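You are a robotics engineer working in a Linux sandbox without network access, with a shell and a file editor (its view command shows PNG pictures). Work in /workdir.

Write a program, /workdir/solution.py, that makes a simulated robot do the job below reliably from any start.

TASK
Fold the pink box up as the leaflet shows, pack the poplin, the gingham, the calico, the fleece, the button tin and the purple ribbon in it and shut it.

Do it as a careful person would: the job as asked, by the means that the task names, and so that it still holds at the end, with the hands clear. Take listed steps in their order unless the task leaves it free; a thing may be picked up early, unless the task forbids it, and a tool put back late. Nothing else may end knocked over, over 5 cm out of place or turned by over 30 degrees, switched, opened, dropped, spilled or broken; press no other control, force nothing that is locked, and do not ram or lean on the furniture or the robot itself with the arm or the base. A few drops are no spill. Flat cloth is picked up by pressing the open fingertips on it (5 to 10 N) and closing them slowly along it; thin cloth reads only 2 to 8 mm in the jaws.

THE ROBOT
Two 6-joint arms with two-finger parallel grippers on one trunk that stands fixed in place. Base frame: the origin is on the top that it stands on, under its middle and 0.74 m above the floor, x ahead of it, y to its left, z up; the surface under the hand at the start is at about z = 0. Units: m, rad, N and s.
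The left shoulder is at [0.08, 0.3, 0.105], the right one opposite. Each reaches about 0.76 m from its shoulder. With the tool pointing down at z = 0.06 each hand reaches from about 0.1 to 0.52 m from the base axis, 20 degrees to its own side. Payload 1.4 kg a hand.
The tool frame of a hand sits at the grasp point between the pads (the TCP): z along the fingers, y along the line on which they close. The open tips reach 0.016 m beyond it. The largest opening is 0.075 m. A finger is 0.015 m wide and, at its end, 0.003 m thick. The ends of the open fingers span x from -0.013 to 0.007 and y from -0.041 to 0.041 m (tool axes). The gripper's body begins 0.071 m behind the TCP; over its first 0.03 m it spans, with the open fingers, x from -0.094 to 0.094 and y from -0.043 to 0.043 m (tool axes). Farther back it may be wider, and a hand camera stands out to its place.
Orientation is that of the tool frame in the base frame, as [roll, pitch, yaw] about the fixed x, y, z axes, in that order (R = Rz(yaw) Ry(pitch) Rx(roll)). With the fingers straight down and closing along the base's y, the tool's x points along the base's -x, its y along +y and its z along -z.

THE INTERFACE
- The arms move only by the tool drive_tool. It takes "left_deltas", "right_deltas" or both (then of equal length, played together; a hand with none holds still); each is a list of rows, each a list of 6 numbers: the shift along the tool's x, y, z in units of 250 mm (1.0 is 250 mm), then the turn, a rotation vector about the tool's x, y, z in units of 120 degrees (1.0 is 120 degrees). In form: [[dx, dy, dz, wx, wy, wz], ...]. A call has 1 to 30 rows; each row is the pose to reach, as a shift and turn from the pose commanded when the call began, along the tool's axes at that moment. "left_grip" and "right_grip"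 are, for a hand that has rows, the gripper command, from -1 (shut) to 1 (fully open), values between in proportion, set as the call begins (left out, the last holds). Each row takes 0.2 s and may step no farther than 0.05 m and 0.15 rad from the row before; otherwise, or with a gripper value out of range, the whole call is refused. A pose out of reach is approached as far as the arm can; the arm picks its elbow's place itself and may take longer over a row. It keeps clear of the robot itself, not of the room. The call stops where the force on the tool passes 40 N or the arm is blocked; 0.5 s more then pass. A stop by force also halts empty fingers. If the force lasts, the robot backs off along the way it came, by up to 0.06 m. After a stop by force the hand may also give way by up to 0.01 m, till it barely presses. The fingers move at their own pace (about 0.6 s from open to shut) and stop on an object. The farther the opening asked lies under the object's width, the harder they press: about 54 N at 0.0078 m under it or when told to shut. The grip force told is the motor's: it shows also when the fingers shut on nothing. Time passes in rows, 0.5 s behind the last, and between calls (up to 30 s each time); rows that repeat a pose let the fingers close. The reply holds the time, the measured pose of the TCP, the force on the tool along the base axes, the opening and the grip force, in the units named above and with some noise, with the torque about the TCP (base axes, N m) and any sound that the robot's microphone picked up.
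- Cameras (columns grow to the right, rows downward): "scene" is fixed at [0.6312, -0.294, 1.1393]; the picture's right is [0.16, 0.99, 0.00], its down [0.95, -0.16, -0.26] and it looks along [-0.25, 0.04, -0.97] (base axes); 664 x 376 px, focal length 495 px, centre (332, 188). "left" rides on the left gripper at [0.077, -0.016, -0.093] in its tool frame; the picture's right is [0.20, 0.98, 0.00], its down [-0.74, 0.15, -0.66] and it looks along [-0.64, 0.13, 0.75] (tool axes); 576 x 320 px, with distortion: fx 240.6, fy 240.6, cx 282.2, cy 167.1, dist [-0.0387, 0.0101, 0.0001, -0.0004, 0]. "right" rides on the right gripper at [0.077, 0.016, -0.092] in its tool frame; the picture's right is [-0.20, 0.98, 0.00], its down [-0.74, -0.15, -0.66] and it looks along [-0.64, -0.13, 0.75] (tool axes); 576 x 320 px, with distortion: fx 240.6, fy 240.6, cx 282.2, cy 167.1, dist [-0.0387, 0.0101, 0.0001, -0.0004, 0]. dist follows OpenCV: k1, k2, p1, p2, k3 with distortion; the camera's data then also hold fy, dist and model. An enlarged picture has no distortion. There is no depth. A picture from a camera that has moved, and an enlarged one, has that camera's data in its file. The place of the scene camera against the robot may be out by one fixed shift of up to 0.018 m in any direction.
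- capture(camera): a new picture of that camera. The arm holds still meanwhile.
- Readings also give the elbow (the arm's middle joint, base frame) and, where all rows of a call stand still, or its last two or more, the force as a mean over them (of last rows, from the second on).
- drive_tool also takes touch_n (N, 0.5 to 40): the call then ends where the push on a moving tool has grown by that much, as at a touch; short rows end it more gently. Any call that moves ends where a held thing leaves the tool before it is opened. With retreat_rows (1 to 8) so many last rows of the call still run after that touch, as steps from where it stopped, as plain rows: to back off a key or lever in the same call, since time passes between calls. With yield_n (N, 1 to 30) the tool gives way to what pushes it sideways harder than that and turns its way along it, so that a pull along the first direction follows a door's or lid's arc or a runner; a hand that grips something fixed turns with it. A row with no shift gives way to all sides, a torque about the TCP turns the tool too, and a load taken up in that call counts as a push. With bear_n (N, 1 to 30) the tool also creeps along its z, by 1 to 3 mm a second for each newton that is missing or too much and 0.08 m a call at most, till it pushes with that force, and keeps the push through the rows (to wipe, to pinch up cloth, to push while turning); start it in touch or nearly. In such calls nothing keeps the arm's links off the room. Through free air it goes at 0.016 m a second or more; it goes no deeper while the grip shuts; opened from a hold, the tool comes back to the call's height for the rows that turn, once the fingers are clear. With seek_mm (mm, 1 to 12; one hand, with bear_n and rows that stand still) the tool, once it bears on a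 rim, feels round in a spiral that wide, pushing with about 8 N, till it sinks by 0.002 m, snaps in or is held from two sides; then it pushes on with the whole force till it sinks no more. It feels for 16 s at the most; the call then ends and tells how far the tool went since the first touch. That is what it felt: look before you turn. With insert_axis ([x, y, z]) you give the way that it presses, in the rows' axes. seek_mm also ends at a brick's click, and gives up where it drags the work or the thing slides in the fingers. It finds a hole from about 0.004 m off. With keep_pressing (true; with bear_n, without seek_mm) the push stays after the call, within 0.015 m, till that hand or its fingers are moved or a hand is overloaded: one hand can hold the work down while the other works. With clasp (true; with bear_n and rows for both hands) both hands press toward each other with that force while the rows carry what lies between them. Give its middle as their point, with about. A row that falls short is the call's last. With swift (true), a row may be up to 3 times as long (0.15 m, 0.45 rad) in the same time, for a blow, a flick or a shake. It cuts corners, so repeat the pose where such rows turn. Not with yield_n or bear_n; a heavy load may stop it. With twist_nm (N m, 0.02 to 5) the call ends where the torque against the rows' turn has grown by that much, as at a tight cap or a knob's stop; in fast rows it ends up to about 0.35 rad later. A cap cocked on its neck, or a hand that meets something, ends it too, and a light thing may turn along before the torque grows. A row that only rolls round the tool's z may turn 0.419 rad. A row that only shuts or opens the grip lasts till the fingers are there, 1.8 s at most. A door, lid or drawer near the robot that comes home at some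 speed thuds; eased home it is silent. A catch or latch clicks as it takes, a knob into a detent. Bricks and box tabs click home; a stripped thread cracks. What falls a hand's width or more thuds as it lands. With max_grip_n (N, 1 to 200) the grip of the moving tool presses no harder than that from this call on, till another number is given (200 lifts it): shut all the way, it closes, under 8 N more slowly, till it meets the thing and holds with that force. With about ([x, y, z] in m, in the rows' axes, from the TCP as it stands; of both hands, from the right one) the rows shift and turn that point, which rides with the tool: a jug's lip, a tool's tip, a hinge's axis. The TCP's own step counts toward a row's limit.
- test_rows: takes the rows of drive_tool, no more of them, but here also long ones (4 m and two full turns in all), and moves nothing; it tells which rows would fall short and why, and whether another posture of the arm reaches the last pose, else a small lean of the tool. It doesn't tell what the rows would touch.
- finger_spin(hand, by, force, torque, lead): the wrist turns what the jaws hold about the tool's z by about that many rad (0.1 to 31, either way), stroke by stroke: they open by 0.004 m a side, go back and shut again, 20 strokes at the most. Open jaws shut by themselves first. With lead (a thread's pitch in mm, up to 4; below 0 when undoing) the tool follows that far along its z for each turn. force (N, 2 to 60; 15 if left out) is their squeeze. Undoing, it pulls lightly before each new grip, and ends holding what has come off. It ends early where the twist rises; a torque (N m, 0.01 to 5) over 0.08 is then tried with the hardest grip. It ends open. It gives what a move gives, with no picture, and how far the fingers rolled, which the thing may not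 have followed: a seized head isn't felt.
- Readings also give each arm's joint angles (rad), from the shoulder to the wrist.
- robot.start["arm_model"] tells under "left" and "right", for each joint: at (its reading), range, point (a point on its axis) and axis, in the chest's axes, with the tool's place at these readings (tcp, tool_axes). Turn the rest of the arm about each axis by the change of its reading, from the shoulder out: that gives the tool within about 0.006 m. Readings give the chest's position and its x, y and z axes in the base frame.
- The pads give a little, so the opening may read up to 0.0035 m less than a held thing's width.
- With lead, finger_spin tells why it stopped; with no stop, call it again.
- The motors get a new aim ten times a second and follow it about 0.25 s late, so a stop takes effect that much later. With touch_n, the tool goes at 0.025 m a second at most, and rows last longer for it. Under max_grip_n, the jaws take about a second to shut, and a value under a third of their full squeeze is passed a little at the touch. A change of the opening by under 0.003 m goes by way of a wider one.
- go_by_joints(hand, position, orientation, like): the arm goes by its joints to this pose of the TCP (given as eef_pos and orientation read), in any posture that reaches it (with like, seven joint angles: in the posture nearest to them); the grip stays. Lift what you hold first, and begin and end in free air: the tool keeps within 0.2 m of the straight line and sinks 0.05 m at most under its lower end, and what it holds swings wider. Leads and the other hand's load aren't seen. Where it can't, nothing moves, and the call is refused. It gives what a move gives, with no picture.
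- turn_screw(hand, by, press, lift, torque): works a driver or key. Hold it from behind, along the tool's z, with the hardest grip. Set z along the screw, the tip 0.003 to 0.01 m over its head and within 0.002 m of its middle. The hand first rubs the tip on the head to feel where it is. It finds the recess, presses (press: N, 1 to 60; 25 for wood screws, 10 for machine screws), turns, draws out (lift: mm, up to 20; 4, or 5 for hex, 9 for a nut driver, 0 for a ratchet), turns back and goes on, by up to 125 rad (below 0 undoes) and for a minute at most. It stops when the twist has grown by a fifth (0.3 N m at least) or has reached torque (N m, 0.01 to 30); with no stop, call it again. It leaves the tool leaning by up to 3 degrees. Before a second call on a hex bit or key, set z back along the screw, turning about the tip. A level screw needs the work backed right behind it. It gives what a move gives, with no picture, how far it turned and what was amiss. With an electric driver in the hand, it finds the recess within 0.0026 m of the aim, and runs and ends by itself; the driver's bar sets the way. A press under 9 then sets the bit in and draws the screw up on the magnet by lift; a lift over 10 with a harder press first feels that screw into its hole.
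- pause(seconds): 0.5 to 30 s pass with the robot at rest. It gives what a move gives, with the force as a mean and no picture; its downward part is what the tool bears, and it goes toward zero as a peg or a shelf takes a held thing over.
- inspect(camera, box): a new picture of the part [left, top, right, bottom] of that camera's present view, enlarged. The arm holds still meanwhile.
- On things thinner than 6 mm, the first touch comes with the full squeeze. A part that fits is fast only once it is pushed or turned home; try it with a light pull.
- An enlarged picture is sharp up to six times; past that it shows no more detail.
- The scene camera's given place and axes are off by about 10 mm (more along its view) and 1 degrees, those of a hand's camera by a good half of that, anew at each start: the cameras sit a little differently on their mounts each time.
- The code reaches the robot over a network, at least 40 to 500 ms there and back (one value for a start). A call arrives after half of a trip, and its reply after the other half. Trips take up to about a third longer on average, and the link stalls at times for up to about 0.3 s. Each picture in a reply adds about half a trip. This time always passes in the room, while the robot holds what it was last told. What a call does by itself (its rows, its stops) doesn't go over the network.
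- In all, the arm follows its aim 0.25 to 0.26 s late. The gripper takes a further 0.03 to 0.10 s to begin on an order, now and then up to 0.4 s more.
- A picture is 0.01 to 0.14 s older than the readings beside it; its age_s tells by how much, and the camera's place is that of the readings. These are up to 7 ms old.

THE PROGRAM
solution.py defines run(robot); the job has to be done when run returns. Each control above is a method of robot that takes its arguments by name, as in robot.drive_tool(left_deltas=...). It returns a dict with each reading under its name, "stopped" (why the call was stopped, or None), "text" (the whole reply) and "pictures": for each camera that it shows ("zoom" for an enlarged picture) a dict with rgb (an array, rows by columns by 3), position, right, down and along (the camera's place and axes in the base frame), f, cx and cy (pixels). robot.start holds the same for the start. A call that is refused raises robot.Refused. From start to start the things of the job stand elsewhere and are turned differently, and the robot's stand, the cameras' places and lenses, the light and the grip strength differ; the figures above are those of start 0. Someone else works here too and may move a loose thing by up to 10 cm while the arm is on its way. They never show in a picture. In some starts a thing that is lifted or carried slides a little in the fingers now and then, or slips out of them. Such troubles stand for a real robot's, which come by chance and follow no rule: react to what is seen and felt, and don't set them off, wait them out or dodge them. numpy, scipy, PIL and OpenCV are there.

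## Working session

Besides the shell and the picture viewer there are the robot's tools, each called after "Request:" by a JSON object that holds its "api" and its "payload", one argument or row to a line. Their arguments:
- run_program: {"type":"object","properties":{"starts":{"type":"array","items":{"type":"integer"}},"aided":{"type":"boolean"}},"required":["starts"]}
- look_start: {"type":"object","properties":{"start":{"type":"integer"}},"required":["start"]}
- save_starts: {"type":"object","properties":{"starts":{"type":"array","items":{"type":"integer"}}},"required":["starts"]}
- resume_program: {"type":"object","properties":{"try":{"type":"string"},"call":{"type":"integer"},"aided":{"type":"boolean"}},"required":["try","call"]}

Start 0 reads:
clock: 0.0
left_eef_pos: [0.397, 0.297, 0.1136]
left_orientation: [-3.138, -0.025, -3.141]
left_force: [0.2, -0.8, 0.9]
left_torque: [0.0, -0.01, -0.03]
left_finger_gap: 0.075
left_grasp_force: 0.0
left_joint angles: [0.007, 0.45, 0.0, 1.323, 1.395, 1.567, 0.005]
left_elbow: [0.195, 0.299, 0.343]
right_eef_pos: [0.3984, -0.2971, 0.1202]
right_orientation: [3.138, -0.028, 3.142]
right_force: [0.6, 0.8, -1.3]
right_torque: [-0.01, 0.0, 0.01]
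right_finger_gap: 0.075
right_grasp_force: 0.1
right_joint angles: [0.007, 0.461, 0.0, 1.279, 1.428, 1.567, 0.005]
right_elbow: [0.1968, -0.2989, 0.3418]
chest position: [-0.0, 0.0, 0.1049]
chest axes: [[1.0, 0.0, 0.0], [0.0, 1.0, 0.0], [0.0, 0.0, 1.0]]
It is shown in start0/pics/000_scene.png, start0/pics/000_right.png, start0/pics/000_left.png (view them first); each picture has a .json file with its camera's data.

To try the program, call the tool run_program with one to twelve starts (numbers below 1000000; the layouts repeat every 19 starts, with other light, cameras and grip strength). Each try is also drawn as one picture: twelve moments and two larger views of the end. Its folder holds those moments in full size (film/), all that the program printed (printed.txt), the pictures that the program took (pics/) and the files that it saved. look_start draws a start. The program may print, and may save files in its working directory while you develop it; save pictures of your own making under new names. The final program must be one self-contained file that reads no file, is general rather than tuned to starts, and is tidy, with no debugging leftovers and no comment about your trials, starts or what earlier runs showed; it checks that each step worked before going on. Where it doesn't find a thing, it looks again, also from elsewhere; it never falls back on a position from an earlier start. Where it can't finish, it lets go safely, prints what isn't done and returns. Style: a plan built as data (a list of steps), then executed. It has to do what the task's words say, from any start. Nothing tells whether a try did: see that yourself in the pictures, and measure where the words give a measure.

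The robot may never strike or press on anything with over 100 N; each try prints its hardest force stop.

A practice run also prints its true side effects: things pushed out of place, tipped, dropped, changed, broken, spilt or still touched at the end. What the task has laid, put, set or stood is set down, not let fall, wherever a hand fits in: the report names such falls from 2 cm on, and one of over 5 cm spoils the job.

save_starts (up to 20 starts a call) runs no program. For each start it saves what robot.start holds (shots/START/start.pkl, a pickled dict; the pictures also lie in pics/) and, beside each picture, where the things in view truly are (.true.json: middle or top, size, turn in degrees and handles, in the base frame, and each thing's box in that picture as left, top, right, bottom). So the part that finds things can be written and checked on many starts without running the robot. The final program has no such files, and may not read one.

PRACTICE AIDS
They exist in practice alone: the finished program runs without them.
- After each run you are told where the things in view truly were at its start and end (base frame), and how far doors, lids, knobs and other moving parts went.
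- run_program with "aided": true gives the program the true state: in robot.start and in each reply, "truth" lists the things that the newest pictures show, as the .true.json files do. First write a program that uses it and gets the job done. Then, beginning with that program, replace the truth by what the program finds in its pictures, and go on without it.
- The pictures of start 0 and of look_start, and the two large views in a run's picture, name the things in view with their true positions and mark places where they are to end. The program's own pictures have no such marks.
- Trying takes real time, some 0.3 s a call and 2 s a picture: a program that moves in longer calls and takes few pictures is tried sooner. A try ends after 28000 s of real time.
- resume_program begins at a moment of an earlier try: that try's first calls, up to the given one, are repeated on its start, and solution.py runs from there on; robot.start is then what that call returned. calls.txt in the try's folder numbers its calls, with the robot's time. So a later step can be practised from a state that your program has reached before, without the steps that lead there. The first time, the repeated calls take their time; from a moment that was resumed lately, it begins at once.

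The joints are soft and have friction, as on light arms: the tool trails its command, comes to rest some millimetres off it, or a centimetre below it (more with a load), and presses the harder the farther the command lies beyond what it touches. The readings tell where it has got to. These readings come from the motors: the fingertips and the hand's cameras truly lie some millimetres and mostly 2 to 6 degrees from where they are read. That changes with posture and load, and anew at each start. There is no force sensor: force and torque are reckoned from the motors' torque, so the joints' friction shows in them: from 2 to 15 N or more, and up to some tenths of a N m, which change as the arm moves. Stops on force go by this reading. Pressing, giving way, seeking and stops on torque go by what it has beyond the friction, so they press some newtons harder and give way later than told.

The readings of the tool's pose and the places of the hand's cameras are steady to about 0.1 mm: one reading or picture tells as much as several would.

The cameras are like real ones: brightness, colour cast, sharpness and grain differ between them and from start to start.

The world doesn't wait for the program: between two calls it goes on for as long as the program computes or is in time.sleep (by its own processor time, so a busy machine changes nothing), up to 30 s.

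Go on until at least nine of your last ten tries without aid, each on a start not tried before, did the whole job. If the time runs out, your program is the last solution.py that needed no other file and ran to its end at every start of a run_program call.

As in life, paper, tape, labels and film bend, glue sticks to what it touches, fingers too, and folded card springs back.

```bash
cd /workdir; ls -laR . | head -50; cat start0/pics/*.json; nproc; free -g; python3 -c "import numpy, scipy, cv2, PIL; print(numpy.__version__, scipy.__version__, cv2.__version__, PIL.__version__)"
```

```text
.:
total 16
drwxr-xr-x  4 agent agent 4096 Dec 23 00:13 .
drwxr-xr-x 22 root  root  4096 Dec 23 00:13 ..
drwxr-xr-x  2 agent agent 4096 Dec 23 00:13 pics
drwxr-xr-x  3 agent agent 4096 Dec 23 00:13 start0

./pics:
total 8
drwxr-xr-x 2 agent agent 4096 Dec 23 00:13 .
drwxr-xr-x 4 agent agent 4096 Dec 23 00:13 ..

./start0:
total 12
drwxr-xr-x 3 agent agent 4096 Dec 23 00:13 .
drwxr-xr-x 4 agent agent 4096 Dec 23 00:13 ..
drwxr-xr-x 2 agent agent 4096 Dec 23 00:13 pics

./start0/pics:
total 892
drwxr-xr-x 2 agent agent   4096 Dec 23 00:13 .
drwxr-xr-x 3 agent agent   4096 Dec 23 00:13 ..
-rw-r--r-- 1 agent agent    276 Jan  1  1970 000_left.json
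-rw-r--r-- 1 agent agent 222443 Jan  1  1970 000_left.png
-rw-r--r-- 1 agent agent    279 Jan  1  1970 000_right.json
-rw-r--r-- 1 agent agent 241354 Jan  1  1970 000_right.png
-rw-r--r-- 1 agent agent    195 Jan  1  1970 000_scene.json
-rw-r--r-- 1 agent agent 424103 Jan  1  1970 000_scene.png
{"position": [0.3223, 0.2813, 0.2079], "right": [-0.2018, 0.9795, 0.0024], "down": [0.7551, 0.154, 0.6373], "along": [0.6238, 0.1303, -0.7707], "f": 240.6, "cx": 282.2, "cy": 167.1, "fy": 240.6, "dist": [-0.0387, 0.0101, 0.0001, -0.0004, 0], "model": "radial", "age_s": 0.039}{"position": [0.3242, -0.2803, 0.2153], "right": [0.2028, 0.9792, -0.003], "down": [0.7562, -0.1548, 0.6357], "along": [0.6221, -0.1312, -0.7718], "f": 240.6, "cx": 282.2, "cy": 167.1, "fy": 240.6, "dist": [-0.0387, 0.0101, 0.0001, -0.0004, 0], "model": "radial", "age_s": 0.019}{"position": [0.6312, -0.294, 1.1393], "right": [0.1606, 0.987, 0.0], "down": [0.9542, -0.1552, -0.2556], "along": [-0.2523, 0.041, -0.9668], "f": 494.9, "cx": 332.0, "cy": 188.0, "age_s": 0.112}2
               total        used        free      shared  buff/cache   available
Mem:               3           0           3           0           0           3
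Swap:              0           0           0
2.3.5 1.16.1 4.12.0 12.3.0
```

View /workdir/start0/pics/000_scene.png

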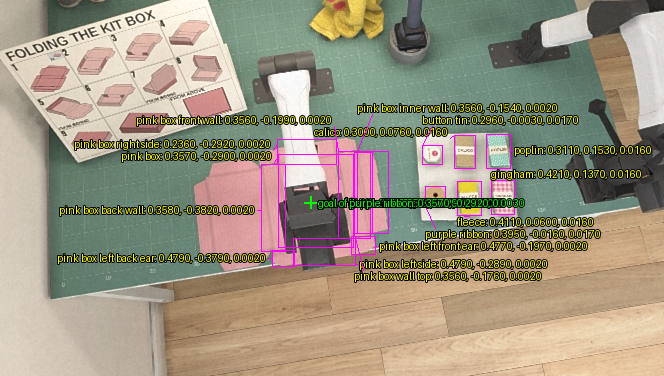

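View /workdir/start0/pics/000_right.png

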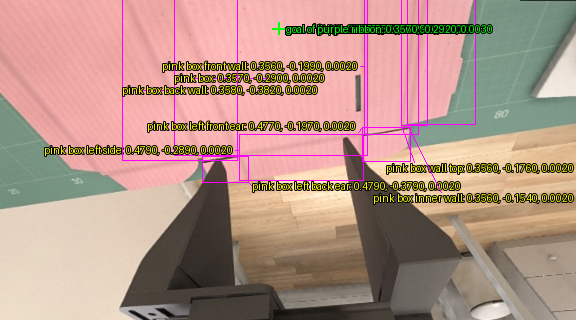

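View /workdir/start0/pics/000_left.png

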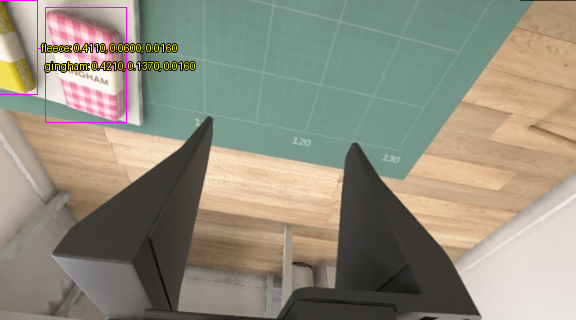

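Request:
{"api": "save_starts", "payload": {
  "starts": [0,1,2,3,4,5,6,7,8,9,10,11,12,13,14,15,16,17,18]
}}

```text
shots/0: start.pkl, pics/000_scene.true.json, pics/000_right.true.json, pics/000_left.true.json
shots/1: start.pkl, pics/000_scene.true.json, pics/000_right.true.json, pics/000_left.true.json
shots/2: start.pkl, pics/000_scene.true.json, pics/000_right.true.json, pics/000_left.true.json
shots/3: start.pkl, pics/000_scene.true.json, pics/000_right.true.json, pics/000_left.true.json
shots/4: start.pkl, pics/000_scene.true.json, pics/000_right.true.json, pics/000_left.true.json
shots/5: start.pkl, pics/000_scene.true.json, pics/000_right.true.json, pics/000_left.true.json
shots/6: start.pkl, pics/000_scene.true.json, pics/000_right.true.json, pics/000_left.true.json
shots/7: start.pkl, pics/000_scene.true.json, pics/000_right.true.json, pics/000_left.true.json
shots/8: start.pkl, pics/000_scene.true.json, pics/000_right.true.json, pics/000_left.true.json
shots/9: start.pkl, pics/000_scene.true.json, pics/000_right.true.json, pics/000_left.true.json
shots/10: start.pkl, pics/000_scene.true.json, pics/000_right.true.json, pics/000_left.true.json
shots/11: start.pkl, pics/000_scene.true.json, pics/000_right.true.json, pics/000_left.true.json
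shots/12: start.pkl, pics/000_scene.true.json, pics/000_right.true.json, pics/000_left.true.json
shots/13: start.pkl, pics/000_scene.true.json, pics/000_right.true.json, pics/000_left.true.json
shots/14: start.pkl, pics/000_scene.true.json, pics/000_right.true.json, pics/000_left.true.json
shots/15: start.pkl, pics/000_scene.true.json, pics/000_right.true.json, pics/000_left.true.json
shots/16: start.pkl, pics/000_scene.true.json, pics/000_right.true.json, pics/000_left.true.json
shots/17: start.pkl, pics/000_scene.true.json, pics/000_right.true.json, pics/000_left.true.json
shots/18: start.pkl, pics/000_scene.true.json, pics/000_right.true.json, pics/000_left.true.json
```

```bash
cd /workdir; ls -R shots | head -40; cat shots/0/pics/*scene*.true.json
```

```text
shots:
0
1
10
11
12
13
14
15
16
17
18
2
3
4
5
6
7
8
9

shots/0:
pics
start.pkl

shots/0/pics:
000_left.json
000_left.png
000_left.true.json
000_right.json
000_right.png
000_right.true.json
000_scene.json
000_scene.png
000_scene.true.json

shots/1:
pics
start.pkl

{"time_s": 0.0, "things": [{"name": "pink box", "centre": [0.357, -0.29, 0.002], "size": [0.203, 0.143, 0.003], "yaw": -179.0, "tilt": 0, "foot_top_z": [0.0, 0.003], "box": [278, 154, 353, 247]}, {"name": "poplin", "centre": [0.311, 0.153, 0.016], "size": [0.078, 0.044, 0.016], "yaw": -5.0, "tilt": 0, "foot_top_z": [0.008, 0.024], "box": [486, 134, 510, 168]}, {"name": "pink box inside", "top": [0.357, -0.292, 0.003], "size": [0.176, 0.106], "yaw": -179.0}, {"name": "gingham", "centre": [0.421, 0.137, 0.016], "size": [0.078, 0.044, 0.016], "yaw": -10.0, "tilt": 0, "foot_top_z": [0.008, 0.024], "box": [491, 180, 514, 214]}, {"name": "calico", "centre": [0.3, 0.076, 0.016], "size": [0.078, 0.044, 0.016], "yaw": -11.0, "tilt": 0, "foot_top_z": [0.008, 0.024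], "box": [454, 135, 475, 168]}, {"name": "fleece", "centre": [0.411, 0.06, 0.016], "size": [0.078, 0.044, 0.016], "yaw": -6.0, "tilt": 0, "foot_top_z": [0.008, 0.024], "box": [457, 181, 481, 215]}, {"name": "button tin", "centre": [0.296, -0.003, 0.017], "size": [0.044, 0.044, 0.017], "yaw": -8.0, "tilt": 0, "foot_top_z": [0.008, 0.025], "box": [422, 145, 442, 164]}, {"name": "purple ribbon", "centre": [0.395, -0.016, 0.017], "size": [0.044, 0.044, 0.017], "yaw": -8.0, "tilt": 0, "foot_top_z": [0.008, 0.025], "box": [425, 186, 445, 206]}, {"name": "pink box left side", "centre": [0.479, -0.289, 0.002], "moves": "turns", "axis": [0.01, -1.0, 0.0], "pivot": [0.459, -0.289, 0.002], "now": 0.0, "shut_open": [90.0, 0.0], "box": [293, 238, 355, 265]}, {"name": "pink box back wall", "centre": [0.358, -0.382, 0.002], "moves": "turns", "axis": [-1.0, -0.01, 0.0], "pivot": [0.358, -0.362, 0.002], "now": -0.0, "shut_open": [90.0, 0.0], "box": [261, 164, 285, 251]}, {"name": "pink box front wall", "centre": [0.356, -0.199, 0.002], "moves": "turns", "axis": [1.0, 0.01, 0.0], "pivot": [0.357, -0.219, 0.002], "now": -0.0, "shut_open": [90.0, 0.0], "box": [338, 151, 370, 238]}, {"name": "pink box left back ear", "centre": [0.479, -0.379, 0.002], "handles": [[0.471, -0.396, 0.002]], "moves": "turns", "axis": [-1.0, -0.01, 0.0], "pivot": [0.48, -0.357, 0.002], "now": 0.0, "shut_open": [90.0, 0.0], "box": [272, 250, 294, 266]}, {"name": "pink box left front ear", "centre": [0.477, -0.197, 0.002], "handles": [[0.469, -0.178, 0.002]], "moves": "turns", "axis": [1.0, 0.01, 0.0], "pivot": [0.478, -0.221, 0.002], "now": 0.0, "shut_open": [90.0, 0.0], "box": [351, 236, 375, 254]}, {"name": "pink box wall top", "centre": [0.356, -0.176, 0.002], "moves": "turns", "axis": [1.0, 0.01, 0.0], "pivot":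 [0.356, -0.18, 0.002], "now": -0.0, "shut_open": [90.0, 0.0], "box": [354, 152, 372, 233]}, {"name": "pink box inner wall", "centre": [0.356, -0.154, 0.002], "handles": [[0.356, -0.143, 0.002]], "moves": "turns", "axis": [1.0, 0.01, 0.0], "pivot": [0.356, -0.173, 0.002], "now": 0.0, "shut_open": [90.0, 0.0], "box": [357, 151, 388, 233]}, {"name": "pink box right side", "centre": [0.236, -0.292, 0.002], "moves": "turns", "axis": [-0.01, 1.0, 0.0], "pivot": [0.256, -0.291, 0.002], "now": 0.0, "shut_open": [90.0, 0.0], "box": [277, 139, 336, 164]}]}
```

```bash
cd /workdir; python3 -c "
import pickle,json
s=pickle.load(open('shots/0/start.pkl','rb'))
for k,v in s.items():
    if k!='pictures': print(k,':',v)
for k,v in s['pictures'].items(): print(k,{a:(b if a!='rgb' else b.shape) for a,b in v.items()})
for i in range(19):
    d={}
    for c in ['scene','left','right']:
        for t in json.load(open(f'shots/{i}/pics/000_{c}.true.json'))['things']: d[t['name']]=t
    print(i, json.load(open(f'shots/{i}/pics/000_scene.json'))['position'])
    for n in ['pink box','poplin','gingham','calico','fleece','button tin','purple ribbon']:
        t=d.get(n)
        print('   ',n, t and (t['centre'],t['size'],t['yaw']))
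    print('   ',[n for n in d])
"
python3 -c "
from PIL import Image
ims=[Image.open(f'/workdir/shots/{i}/pics/000_scene.png') for i in range(19)]
for k in range(0,19,6):
    W=Image.new('RGB',(664*2,376*3))
    for j,im in enumerate(ims[k:k+6]): W.paste(im,((j%2)*664,(j//2)*376))
    W.save(f'/workdir/pics/sheet{k}.png')
"
```

```text
stopped : None
text : clock: 0.0
left_eef_pos: [0.397, 0.297, 0.1136]
left_orientation: [-3.138, -0.025, -3.141]
left_force: [0.2, -0.8, 0.9]
left_torque: [0.0, -0.01, -0.03]
left_finger_gap: 0.075
left_grasp_force: 0.0
left_joint angles: [0.007, 0.45, 0.0, 1.323, 1.395, 1.567, 0.005]
left_elbow: [0.195, 0.299, 0.343]
right_eef_pos: [0.3984, -0.2971, 0.1202]
right_orientation: [3.138, -0.028, 3.142]
right_force: [0.6, 0.8, -1.3]
right_torque: [-0.01, 0.0, 0.01]
right_finger_gap: 0.075
right_grasp_force: 0.1
right_joint angles: [0.007, 0.461, 0.0, 1.279, 1.428, 1.567, 0.005]
right_elbow: [0.1968, -0.2989, 0.3418]
chest position: [-0.0, 0.0, 0.1049]
chest axes: [[1.0, 0.0, 0.0], [0.0, 1.0, 0.0], [0.0, 0.0, 1.0]]
clock : 0.0
left_eef_pos : [0.397, 0.297, 0.1136]
left_orientation : [-3.138, -0.025, -3.141]
left_force : [0.2, -0.8, 0.9]
left_torque : [0.0, -0.01, -0.03]
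left_finger_gap : 0.075
left_grasp_force : 0.0
left_joint angles : [0.007, 0.45, 0.0, 1.323, 1.395, 1.567, 0.005]
left_elbow : [0.195, 0.299, 0.343]
right_eef_pos : [0.3984, -0.2971, 0.1202]
right_orientation : [3.138, -0.028, 3.142]
right_force : [0.6, 0.8, -1.3]
right_torque : [-0.01, 0.0, 0.01]
right_finger_gap : 0.075
right_grasp_force : 0.1
right_joint angles : [0.007, 0.461, 0.0, 1.279, 1.428, 1.567, 0.005]
right_elbow : [0.1968, -0.2989, 0.3418]
chest position : [-0.0, 0.0, 0.1049]
chest axes : [[1.0, 0.0, 0.0], [0.0, 1.0, 0.0], [0.0, 0.0, 1.0]]
arm_model : {'left': {'at': [0.00611, 0.4496, 0.0, 1.32279, 1.39417, 1.568, 0.00576], 'range': [[-2.58309, 3.01942], [-1.53589, 2.05949], [0.0, 0.0], [0.03491, 3.05433], [-1.53589, 1.53589], [0.03491, 3.10669], [-2.05949, 2.05949]], 'point': [[0.06, 0.3, -0.0409], [0.08, 0.2999, 0.0], [0.08, 0.2999, 0.0], [0.1947, 0.2992, 0.2378], [0.4468, 0.2976, 0.2475], [0.4844, 0.2974, 0.1726], [0.4441, 0.2976, 0.1383]], 'axis': [[0.0, 0.0, -1.0], [0.0061, 1.0, 0.0], [0.0, 0.0, 0.0], [0.0061, 1.0, 0.0], [0.0061, 1.0, 0.0], [0.9997, -0.0061, -0.025], [0.025, 0.0027, 0.9997]], 'slides': [False, False, False, False, False, False, False], 'tcp': [0.3968, 0.2972, 0.0084], 'tool_axes': [[-0.9997, 0.0004, 0.025], [0.0003, 1.0, -0.0027], [-0.025, -0.0027, -0.9997]]}, 'right': {'at': [0.00628, 0.46042, 0.0, 1.27985, 1.42838, 1.56748, 0.00541], 'range': [[-2.58309, 3.01942], [-1.53589, 2.05949], [0.0, 0.0], [0.03491, 3.05433], [-1.53589, 1.53589], [0.03491, 3.10669], [-2.05949, 2.05949]], 'point': [[0.06, -0.3, -0.0409], [0.08, -0.2998, 0.0], [0.08, -0.2998, 0.0], [0.1973, -0.2991, 0.2365], [0.4489, -0.2975, 0.2544], [0.4864, -0.2973, 0.1793], [0.4459, -0.2975, 0.1451]], 'axis': [[0.0, 0.0, 1.0], [-0.0063, 1.0, 0.0], [0.0, 0.0, 0.0], [-0.0063, 1.0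, 0.0], [-0.0063, 1.0, 0.0], [-0.9996, -0.0063, 0.027], [-0.0271, 0.0031, -0.9996]], 'slides': [False, False, False, False, False, False, False], 'tcp': [0.3984, -0.2971, 0.0153], 'tool_axes': [[-0.9996, -0.0008, 0.0271], [-0.0007, 1.0, 0.0031], [-0.0271, 0.0031, -0.9996]]}}
scene {'position': array([ 0.6312, -0.294 ,  1.1393]), 'right': array([0.1606, 0.987 , 0.    ]), 'down': array([ 0.9542, -0.1552, -0.2556]), 'along': array([-0.2523,  0.041 , -0.9668]), 'f': 494.9, 'cx': 332.0, 'cy': 188.0, 'age_s': 0.112, 'rgb': (376, 664, 3)}
right {'position': array([ 0.3242, -0.2803,  0.2153]), 'right': array([ 0.2028,  0.9792, -0.003 ]), 'down': array([ 0.7562, -0.1548,  0.6357]), 'along': array([ 0.6221, -0.1312, -0.7718]), 'f': 240.6, 'cx': 282.2, 'cy': 167.1, 'fy': 240.6, 'dist': array([-0.0387,  0.0101,  0.0001, -0.0004,  0.    ]), 'model': 'radial', 'age_s': 0.019, 'rgb': (320, 576, 3)}
left {'position': array([0.3223, 0.2813, 0.2079]), 'right': array([-0.2018,  0.9795,  0.0024]), 'down': array([0.7551, 0.154 , 0.6373]), 'along': array([ 0.6238,  0.1303, -0.7707]), 'f': 240.6, 'cx': 282.2, 'cy': 167.1, 'fy': 240.6, 'dist': array([-0.0387,  0.0101,  0.0001, -0.0004,  0.    ]), 'model': 'radial', 'age_s': 0.039, 'rgb': (320, 576, 3)}
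0 [0.6312, -0.294, 1.1393]
    pink box ([0.357, -0.29, 0.002], [0.203, 0.143, 0.003], -179.0)
    poplin ([0.311, 0.153, 0.016], [0.078, 0.044, 0.016], -5.0)
    gingham ([0.421, 0.137, 0.016], [0.078, 0.044, 0.016], -10.0)
    calico ([0.3, 0.076, 0.016], [0.078, 0.044, 0.016], -11.0)
    fleece ([0.411, 0.06, 0.016], [0.078, 0.044, 0.016], -6.0)
    button tin ([0.296, -0.003, 0.017], [0.044, 0.044, 0.017], -8.0)
    purple ribbon ([0.395, -0.016, 0.017], [0.044, 0.044, 0.017], -8.0)
    ['pink box', 'poplin', 'pink box inside', 'gingham', 'calico', 'fleece', 'button tin', 'purple ribbon', 'pink box left side', 'pink box back wall', 'pink box front wall', 'pink box left back ear', 'pink box left front ear', 'pink box wall top', 'pink box inner wall', 'pink box right side']
1 [0.725, -0.3213, 1.4366]
    pink box ([0.29, -0.253, 0.002], [0.203, 0.143, 0.003], 83.0)
    poplin ([0.37, 0.06, 0.016], [0.078, 0.044, 0.016], -116.0)
    gingham ([0.314, -0.037, 0.016], [0.078, 0.044, 0.016], -121.0)
    calico ([0.302, 0.099, 0.016], [0.078, 0.044, 0.016], -122.0)
    fleece ([0.246, 0.001, 0.016], [0.078, 0.044, 0.016], -117.0)
    button tin ([0.231, 0.132, 0.017], [0.044, 0.044, 0.017], -119.0)
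    purple ribbon ([0.182, 0.044, 0.017], [0.044, 0.044, 0.017], -119.0)
    ['pink box', 'poplin', 'gingham', 'calico', 'fleece', 'button tin', 'purple ribbon', 'pink box wall top', 'pink box front wall', 'pink box inner wall', 'pink box left front ear', 'pink box left side', 'pink box right front ear', 'pink box right side', 'pink box back wall', 'pink box left back ear']
2 [1.0507, 0.4796, 1.1452]
    pink box ([0.333, -0.275, 0.002], [0.203, 0.143, 0.003], -151.0)
    poplin ([0.353, 0.139, 0.016], [0.078, 0.044, 0.016], -77.0)
    gingham ([0.372, 0.029, 0.016], [0.078, 0.044, 0.016], -82.0)
    calico ([0.276, 0.125, 0.016], [0.078, 0.044, 0.016], -83.0)
    fleece ([0.295, 0.015, 0.016], [0.078, 0.044, 0.016], -78.0)
    button tin ([0.2, 0.105, 0.017], [0.044, 0.044, 0.017], -80.0)
    purple ribbon ([0.218, 0.007, 0.017], [0.044, 0.044, 0.017], -80.0)
    ['pink box', 'poplin', 'pink box inside', 'gingham', 'calico', 'fleece', 'button tin', 'purple ribbon', 'pink box back wall', 'pink box left back ear', 'pink box left side', 'pink box lid', 'pink box left lid wing', 'pink box front wall', 'pink box left front ear', 'pink box wall top']
3 [0.7073, -0.3719, 1.1196]
    pink box ([0.267, -0.255, 0.002], [0.203, 0.143, 0.003], 95.0)
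    poplin ([0.402, 0.007, 0.016], [0.078, 0.044, 0.016], -163.0)
    gingham ([0.294, -0.019, 0.016], [0.078, 0.044, 0.016], -168.0)
    calico ([0.383, 0.083, 0.016], [0.078, 0.044, 0.016], -169.0)
    fleece ([0.274, 0.056, 0.016], [0.078, 0.044, 0.016], -164.0)
    button tin ([0.358, 0.157, 0.017], [0.044, 0.044, 0.017], -166.0)
    purple ribbon ([0.261, 0.132, 0.017], [0.044, 0.044, 0.017], -166.0)
    ['pink box', 'poplin', 'gingham', 'calico', 'fleece', 'button tin', 'purple ribbon', 'pink box inner wall', 'pink box wall top', 'pink box front wall', 'pink box left front ear', 'pink box left side', 'pink box right front ear', 'pink box right side', 'pink box back wall', 'pink box left back ear']
4 [0.6467, -0.3265, 1.1418]
    pink box ([0.268, -0.232, 0.002], [0.203, 0.143, 0.003], 81.0)
    poplin ([0.231, 0.073, 0.016], [0.078, 0.044, 0.016], 84.0)
    gingham ([0.249, 0.183, 0.016], [0.078, 0.044, 0.016], 79.0)
    calico ([0.308, 0.061, 0.016], [0.078, 0.044, 0.016], 78.0)
    fleece ([0.326, 0.171, 0.016], [0.078, 0.044, 0.016], 83.0)
    button tin ([0.386, 0.054, 0.017], [0.044, 0.044, 0.017], 81.0)
    purple ribbon ([0.401, 0.153, 0.017], [0.044, 0.044, 0.017], 81.0)
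    ['pink box', 'poplin', 'pink box inside', 'gingham', 'calico', 'fleece', 'button tin', 'purple ribbon', 'pink box inner wall', 'pink box wall top', 'pink box front wall', 'pink box left front ear', 'pink box left side', 'pink box right front ear', 'goods board', 'pink box right side']
5 [1.2016, 0.7649, 1.2868]
    pink box ([0.337, -0.27, 0.002], [0.203, 0.143, 0.003], 71.0)
    poplin None
    gingham ([0.338, 0.144, 0.016], [0.078, 0.044, 0.016], 0.0)
    calico ([0.229, 0.063, 0.016], [0.078, 0.044, 0.016], -1.0)
    fleece ([0.341, 0.066, 0.016], [0.078, 0.044, 0.016], 4.0)
    button tin ([0.238, -0.015, 0.017], [0.044, 0.044, 0.017], 2.0)
    purple ribbon ([0.338, -0.011, 0.017], [0.044, 0.044, 0.017], 2.0)
    ['pink box', 'pink box inside', 'gingham', 'calico', 'fleece', 'button tin', 'purple ribbon', 'pink box front wall', 'pink box wall top', 'pink box inner wall', 'pink box left front ear', 'pink box right front ear', 'pink box left side', 'pink box right side', 'pink box back wall', 'pink box left back ear']
6 [0.8452, -0.0798, 1.47]
    pink box ([0.216, -0.185, 0.002], [0.203, 0.143, 0.003], 174.0)
    poplin ([0.204, 0.159, 0.016], [0.078, 0.044, 0.016], 40.0)
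    gingham ([0.294, 0.226, 0.016], [0.078, 0.044, 0.016], 35.0)
    calico ([0.251, 0.097, 0.016], [0.078, 0.044, 0.016], 34.0)
    fleece ([0.341, 0.164, 0.016], [0.078, 0.044, 0.016], 39.0)
    button tin ([0.303, 0.038, 0.017], [0.044, 0.044, 0.017], 37.0)
    purple ribbon ([0.383, 0.099, 0.017], [0.044, 0.044, 0.017], 37.0)
    ['pink box', 'poplin', 'pink box inside', 'gingham', 'calico', 'fleece', 'button tin', 'purple ribbon', 'pink box left back ear', 'pink box left side', 'pink box left lid wing', 'goods board', 'pink box back wall', 'pink box left front ear', 'pink box lid', 'pink box lid flap']
7 [0.6243, -0.2577, 1.1613]
    pink box ([0.293, -0.303, 0.002], [0.203, 0.143, 0.003], -157.0)
    poplin ([0.285, 0.23, 0.016], [0.078, 0.044, 0.016], -27.0)
    gingham ([0.382, 0.173, 0.016], [0.078, 0.044, 0.016], -32.0)
    calico ([0.246, 0.162, 0.016], [0.078, 0.044, 0.016], -33.0)
    fleece ([0.343, 0.106, 0.016], [0.078, 0.044, 0.016], -28.0)
    button tin ([0.213, 0.091, 0.017], [0.044, 0.044, 0.017], -30.0)
    purple ribbon ([0.299, 0.042, 0.017], [0.044, 0.044, 0.017], -30.0)
    ['pink box', 'poplin', 'gingham', 'calico', 'fleece', 'button tin', 'purple ribbon', 'pink box left side', 'pink box left back ear', 'pink box back wall', 'pink box left front ear', 'pink box left lid wing', 'pink box front wall', 'pink box lid', 'pink box wall top', 'goods board']
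8 [0.5273, -0.633, 1.1192]
    pink box ([0.258, -0.328, 0.002], [0.203, 0.143, 0.003], -157.0)
    poplin ([0.27, 0.071, 0.016], [0.078, 0.044, 0.016], 113.0)
    gingham ([0.232, 0.177, 0.016], [0.078, 0.044, 0.016], 108.0)
    calico ([0.343, 0.098, 0.016], [0.078, 0.044, 0.016], 107.0)
    fleece ([0.305, 0.204, 0.016], [0.078, 0.044, 0.016], 112.0)
    button tin ([0.414, 0.13, 0.017], [0.044, 0.044, 0.017], 110.0)
    purple ribbon ([0.38, 0.224, 0.017], [0.044, 0.044, 0.017], 110.0)
    ['pink box', 'poplin', 'pink box inside', 'gingham', 'calico', 'fleece', 'button tin', 'purple ribbon', 'pink box left side', 'pink box left back ear', 'pink box left front ear', 'pink box back wall', 'pink box left lid wing', 'goods board', 'pink box front wall', 'pink box wall top']
9 [0.6274, -0.1556, 1.1171]
    pink box ([0.255, -0.36, 0.002], [0.203, 0.143, 0.003], 170.0)
    poplin ([0.14, 0.035, 0.016], [0.078, 0.044, 0.016], 10.0)
    gingham ([0.251, 0.047, 0.016], [0.078, 0.044, 0.016], 5.0)
    calico ([0.149, -0.042, 0.016], [0.078, 0.044, 0.016], 4.0)
    fleece ([0.261, -0.03, 0.016], [0.078, 0.044, 0.016], 9.0)
    button tin ([0.165, -0.119, 0.017], [0.044, 0.044, 0.017], 7.0)
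    purple ribbon ([0.264, -0.107, 0.017], [0.044, 0.044, 0.017], 7.0)
    ['pink box', 'poplin', 'gingham', 'calico', 'fleece', 'button tin', 'purple ribbon', 'pink box left front ear', 'pink box left side', 'pink box front wall', 'pink box wall top', 'pink box inner wall', 'pink box left back ear', 'pink box back wall', 'pink box right front ear', 'pink box right side']
10 [0.8923, -0.7694, 0.886]
    pink box ([0.371, -0.375, 0.002], [0.203, 0.143, 0.003], -161.0)
    poplin ([0.372, 0.08, 0.016], [0.078, 0.044, 0.016], -107.0)
    gingham ([0.333, -0.025, 0.016], [0.078, 0.044, 0.016], -112.0)
    calico ([0.298, 0.107, 0.016], [0.078, 0.044, 0.016], -113.0)
    fleece ([0.259, 0.002, 0.016], [0.078, 0.044, 0.016], -108.0)
    button tin ([0.223, 0.128, 0.017], [0.044, 0.044, 0.017], -110.0)
    purple ribbon None
    ['pink box', 'poplin', 'pink box inside', 'gingham', 'calico', 'fleece', 'button tin', 'pink box front wall', 'pink box wall top', 'pink box left front ear', 'pink box inner wall', 'pink box left side', 'pink box back wall', 'pink box left back ear', 'pink box right front ear', 'pink box right side']
11 [0.6909, -0.3263, 1.0685]
    pink box ([0.315, -0.271, 0.002], [0.203, 0.143, 0.003], 99.0)
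    poplin ([0.289, -0.027, 0.016], [0.078, 0.044, 0.016], 138.0)
    gingham ([0.211, 0.054, 0.016], [0.078, 0.044, 0.016], 133.0)
    calico ([0.345, 0.028, 0.016], [0.078, 0.044, 0.016], 132.0)
    fleece ([0.267, 0.109, 0.016], [0.078, 0.044, 0.016], 137.0)
    button tin ([0.396, 0.087, 0.017], [0.044, 0.044, 0.017], 135.0)
    purple ribbon ([0.326, 0.158, 0.017], [0.044, 0.044, 0.017], 135.0)
    ['pink box', 'poplin', 'gingham', 'calico', 'fleece', 'button tin', 'purple ribbon', 'pink box front wall', 'pink box wall top', 'pink box inner wall', 'pink box left front ear', 'pink box left side', 'pink box right front ear', 'pink box back wall', 'pink box right side', 'pink box left back ear']
12 [0.5537, -0.5389, 1.0932]
    pink box ([0.339, -0.307, 0.002], [0.203, 0.143, 0.003], 81.0)
    poplin ([0.307, -0.052, 0.016], [0.078, 0.044, 0.016], -152.0)
    gingham ([0.205, -0.098, 0.016], [0.078, 0.044, 0.016], -157.0)
    calico ([0.275, 0.018, 0.016], [0.078, 0.044, 0.016], -158.0)
    fleece ([0.173, -0.027, 0.016], [0.078, 0.044, 0.016], -153.0)
    button tin ([0.237, 0.087, 0.017], [0.044, 0.044, 0.017], -155.0)
    purple ribbon ([0.146, 0.045, 0.017], [0.044, 0.044, 0.017], -155.0)
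    ['pink box', 'poplin', 'pink box inside', 'gingham', 'calico', 'fleece', 'button tin', 'purple ribbon', 'pink box front wall', 'pink box wall top', 'pink box inner wall', 'pink box right front ear', 'pink box right side', 'pink box left front ear', 'pink box back wall', 'pink box left side']
13 [0.6957, -0.1738, 1.1397]
    pink box ([0.338, -0.276, 0.002], [0.203, 0.143, 0.003], -158.0)
    poplin ([0.132, 0.081, 0.016], [0.078, 0.044, 0.016], 36.0)
    gingham ([0.227, 0.141, 0.016], [0.078, 0.044, 0.016], 31.0)
    calico ([0.175, 0.015, 0.016], [0.078, 0.044, 0.016], 30.0)
    fleece ([0.269, 0.076, 0.016], [0.078, 0.044, 0.016], 35.0)
    button tin ([0.223, -0.047, 0.017], [0.044, 0.044, 0.017], 33.0)
    purple ribbon ([0.306, 0.008, 0.017], [0.044, 0.044, 0.017], 33.0)
    ['pink box', 'poplin', 'pink box inside', 'gingham', 'calico', 'fleece', 'button tin', 'purple ribbon', 'pink box back wall', 'pink box left side', 'pink box left back ear', 'pink box front wall', 'pink box lid', 'pink box left lid wing', 'pink box left front ear', 'pink box wall top']
14 [1.2245, 0.2733, 1.0479]
    pink box ([0.253, -0.203, 0.002], [0.203, 0.143, 0.003], 67.0)
    poplin ([0.42, 0.175, 0.016], [0.078, 0.044, 0.016], -124.0)
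    gingham ([0.352, 0.086, 0.016], [0.078, 0.044, 0.016], -129.0)
    calico ([0.357, 0.222, 0.016], [0.078, 0.044, 0.016], -130.0)
    fleece ([0.29, 0.133, 0.016], [0.078, 0.044, 0.016], -125.0)
    button tin None
    purple ribbon ([0.232, 0.184, 0.017], [0.044, 0.044, 0.017], -127.0)
    ['pink box', 'poplin', 'pink box inside', 'gingham', 'calico', 'fleece', 'purple ribbon', 'pink box inner wall', 'pink box wall top', 'pink box front wall', 'goods board', 'pink box right front ear', 'pink box left side', 'pink box right side', 'pink box back wall', 'pink box left back ear']
15 [0.8074, -0.3388, 1.4241]
    pink box ([0.313, -0.298, 0.002], [0.203, 0.143, 0.003], 84.0)
    poplin ([0.279, 0.215, 0.016], [0.078, 0.044, 0.016], -35.0)
    gingham ([0.367, 0.146, 0.016], [0.078, 0.044, 0.016], -40.0)
    calico ([0.231, 0.153, 0.016], [0.078, 0.044, 0.016], -41.0)
    fleece ([0.32, 0.084, 0.016], [0.078, 0.044, 0.016], -36.0)
    button tin ([0.189, 0.087, 0.017], [0.044, 0.044, 0.017], -38.0)
    purple ribbon ([0.268, 0.026, 0.017], [0.044, 0.044, 0.017], -38.0)
    ['pink box', 'poplin', 'gingham', 'calico', 'fleece', 'button tin', 'purple ribbon', 'pink box front wall', 'pink box wall top', 'pink box inner wall', 'pink box right front ear', 'pink box left front ear', 'pink box right side', 'pink box left side', 'pink box back wall', 'pink box right back ear']
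16 [0.6381, 0.2527, 0.9531]
    pink box ([0.267, -0.214, 0.002], [0.203, 0.143, 0.003], 83.0)
    poplin ([0.356, 0.011, 0.016], [0.078, 0.044, 0.016], 158.0)
    gingham ([0.255, 0.059, 0.016], [0.078, 0.044, 0.016], 153.0)
    calico ([0.389, 0.081, 0.016], [0.078, 0.044, 0.016], 152.0)
    fleece ([0.288, 0.13, 0.016], [0.078, 0.044, 0.016], 157.0)
    button tin ([0.416, 0.155, 0.017], [0.044, 0.044, 0.017], 155.0)
    purple ribbon ([0.326, 0.197, 0.017], [0.044, 0.044, 0.017], 155.0)
    ['pink box', 'poplin', 'pink box inside', 'gingham', 'calico', 'fleece', 'button tin', 'purple ribbon', 'pink box inner wall', 'pink box wall top', 'pink box left front ear', 'pink box front wall', 'pink box left side', 'goods board', 'pink box right front ear', 'pink box right side']
17 [-0.0769, -0.0449, 0.6113]
    pink box ([0.283, -0.278, 0.002], [0.203, 0.143, 0.003], 77.0)
    poplin ([0.399, 0.056, 0.016], [0.078, 0.044, 0.016], -117.0)
    gingham ([0.341, -0.04, 0.016], [0.078, 0.044, 0.016], -122.0)
    calico ([0.331, 0.095, 0.016], [0.078, 0.044, 0.016], -123.0)
    fleece ([0.274, -0.001, 0.016], [0.078, 0.044, 0.016], -118.0)
    button tin ([0.261, 0.129, 0.017], [0.044, 0.044, 0.017], -120.0)
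    purple ribbon ([0.21, 0.043, 0.017], [0.044, 0.044, 0.017], -120.0)
    ['pink box', 'poplin', 'pink box inside', 'gingham', 'calico', 'fleece', 'button tin', 'purple ribbon', 'pink box wall top', 'pink box inner wall', 'pink box front wall', 'pink box right front ear', 'pink box left front ear', 'pink box right side', 'pink box left side', 'pink box back wall']
18 [0.9134, -0.5709, 0.857]
    pink box ([0.28, -0.251, 0.002], [0.203, 0.143, 0.003], 114.0)
    poplin ([0.216, 0.015, 0.016], [0.078, 0.044, 0.016], 98.0)
    gingham ([0.208, 0.127, 0.016], [0.078, 0.044, 0.016], 93.0)
    calico ([0.294, 0.022, 0.016], [0.078, 0.044, 0.016], 92.0)
    fleece ([0.285, 0.134, 0.016], [0.078, 0.044, 0.016], 97.0)
    button tin ([0.371, 0.034, 0.017], [0.044, 0.044, 0.017], 95.0)
    purple ribbon ([0.363, 0.134, 0.017], [0.044, 0.044, 0.017], 95.0)
    ['pink box', 'poplin', 'gingham', 'calico', 'fleece', 'button tin', 'purple ribbon', 'pink box left front ear', 'pink box front wall', 'pink box wall top', 'pink box left side', 'pink box inner wall', 'pink box left back ear', 'pink box back wall', 'pink box right front ear', 'goods board']
```

View /workdir/pics/sheet0.png

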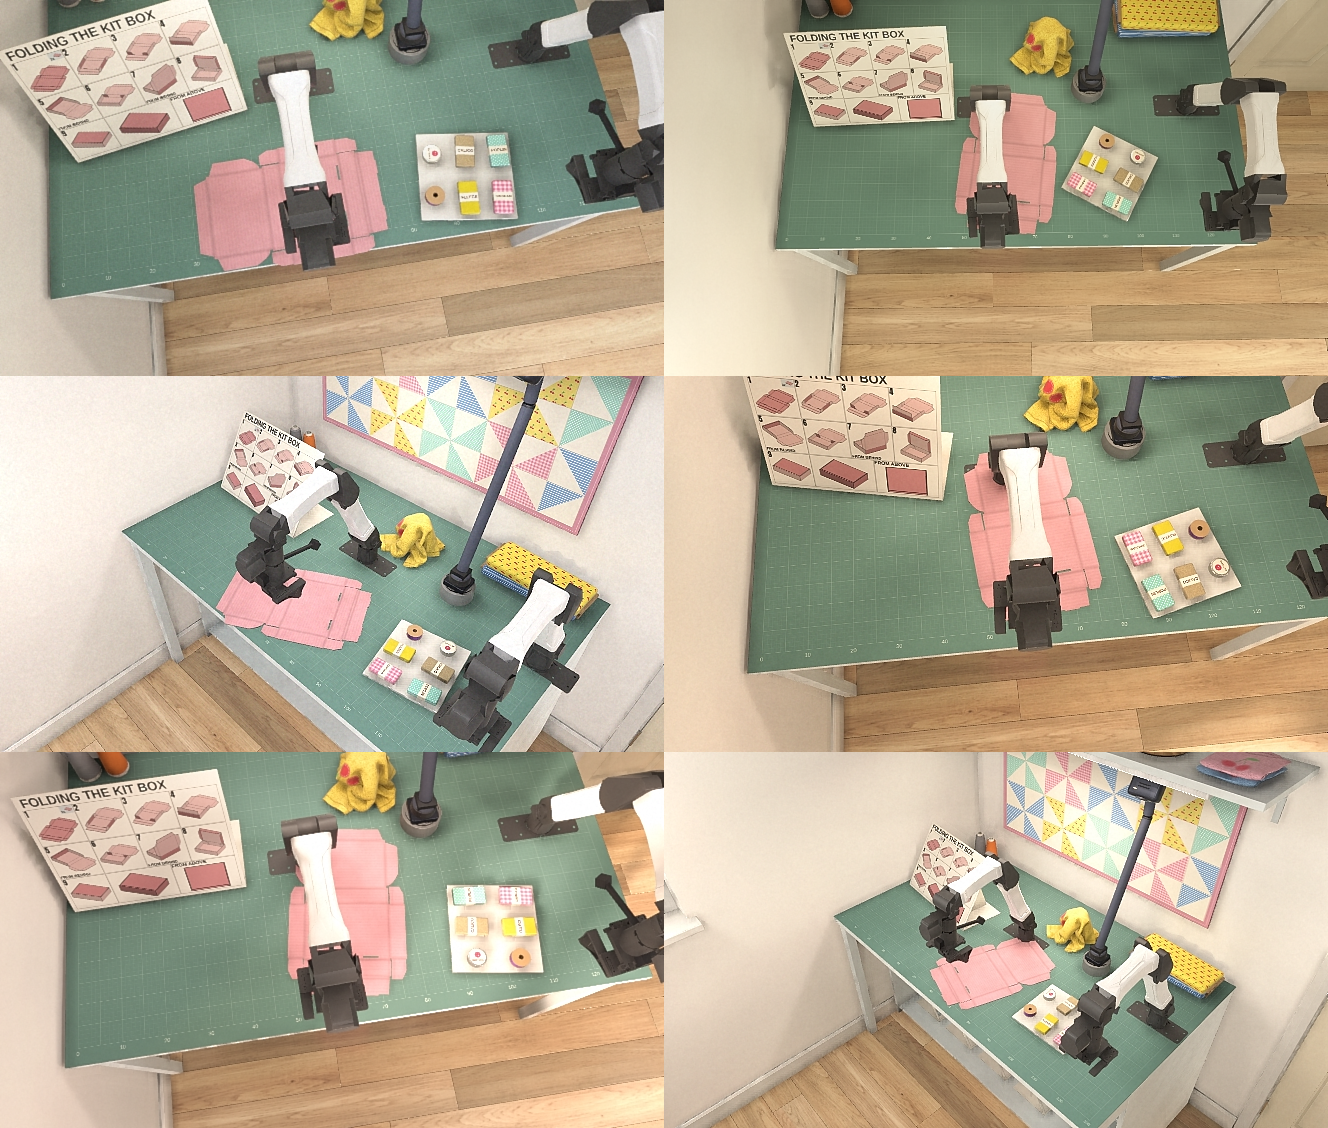

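View /workdir/pics/sheet6.png

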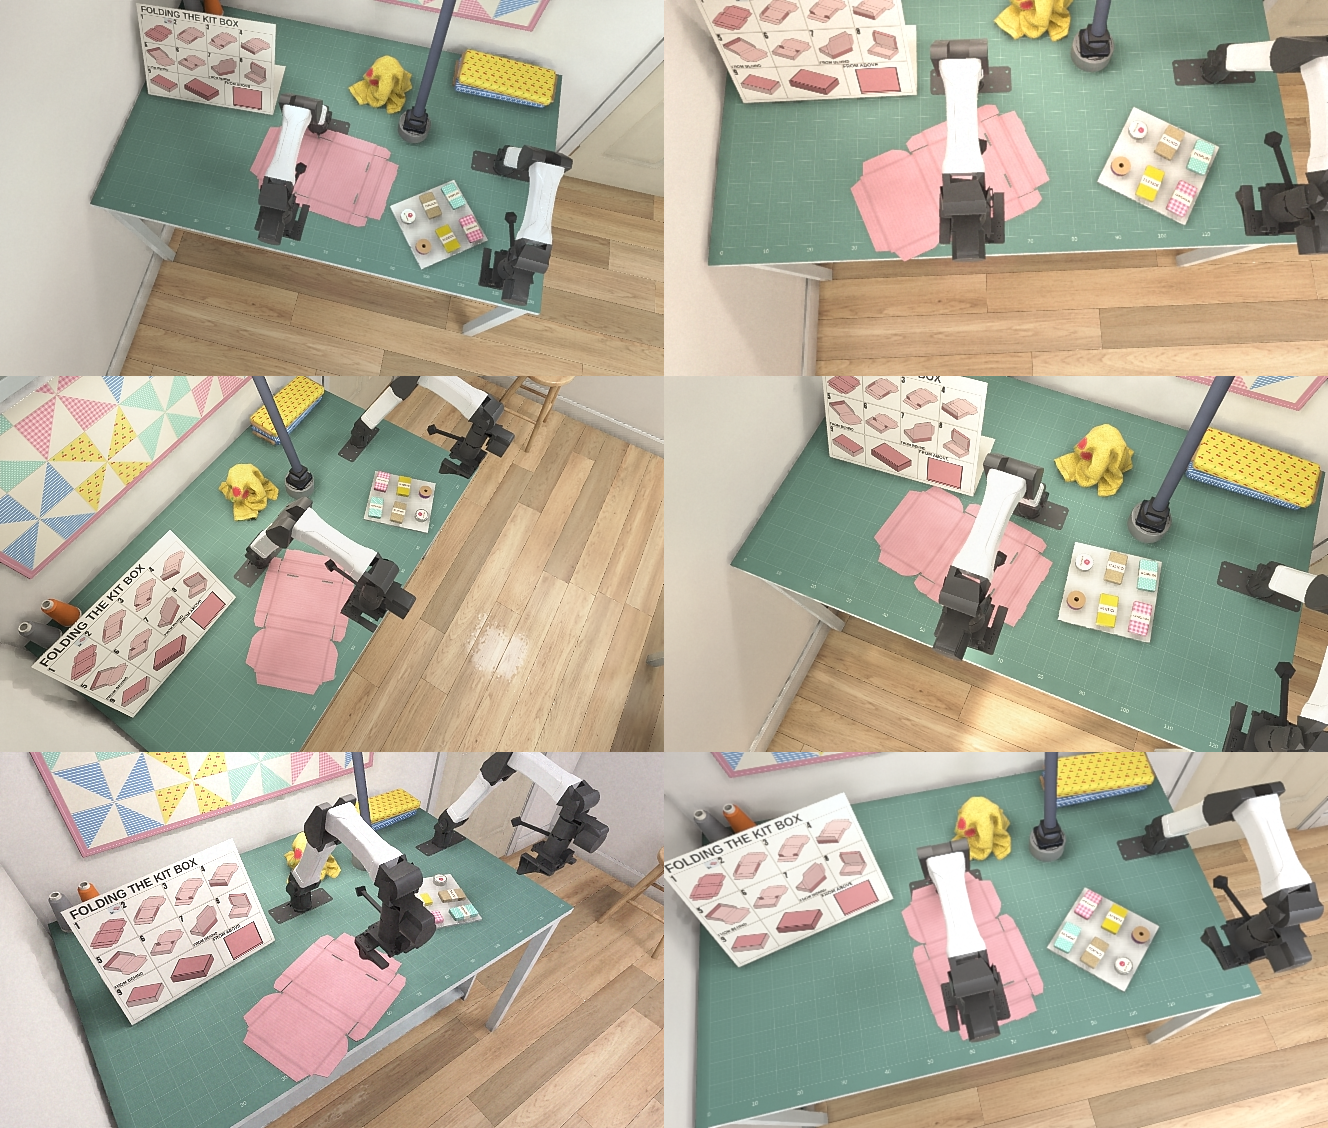

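View /workdir/pics/sheet12.png

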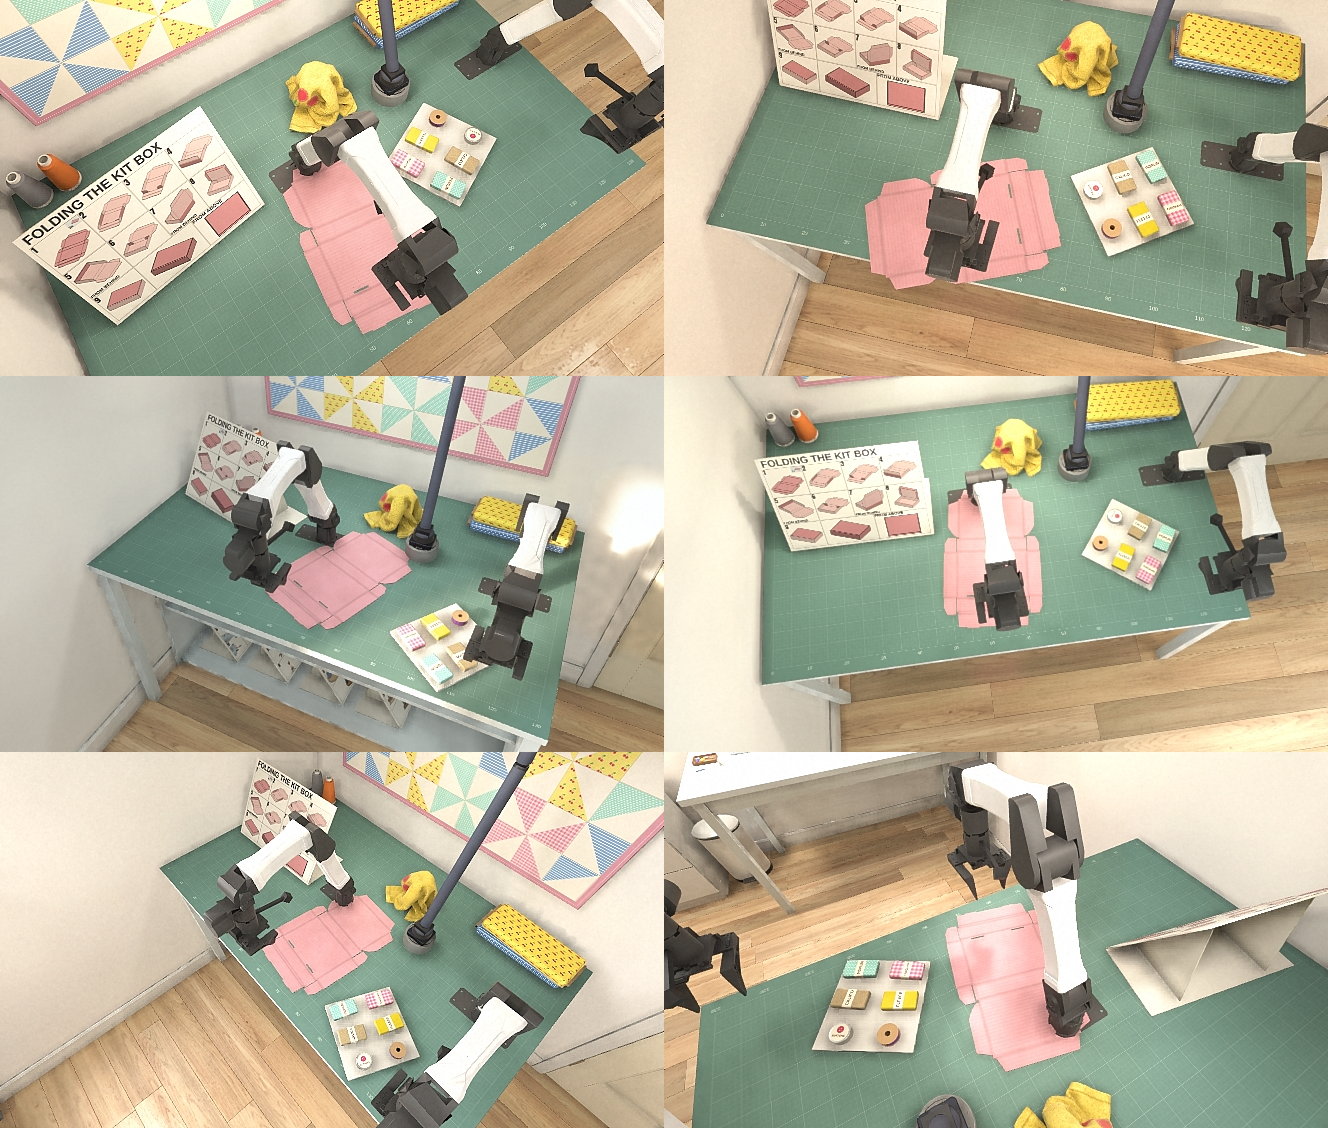

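```bash
cd /workdir; cat > solution.py <<'EOF'
import numpy as np, json
def run(robot):
    print(json.dumps(robot.start.get('truth')))
    r=robot.inspect(camera='scene', box=[0,0,250,170])
    r=robot.inspect(camera='scene', box=[15,35,125,105])
    r=robot.inspect(camera='scene', box=[105,5,225,80])
    r=robot.inspect(camera='scene', box=[30,70,150,140])
    r=robot.inspect(camera='scene', box=[130,40,250,120])
    r=robot.inspect(camera='scene', box=[55,90,175,165])
    r=robot.go_by_joints(hand='right', position=[0.25,0.0,0.25], orientation=[3.14,0,3.14])
    print(r['text'])
    r=robot.inspect(camera='scene', box=[180,125,400,285])
    print(json.dumps(r.get('truth')))
    r=robot.capture(camera='scene')
    print(json.dumps(r.get('truth')))
    r=robot.capture(camera='right')
    print(r['text'])
    print([m for m in dir(robot)])
EOF
```

```text
(no output)
```

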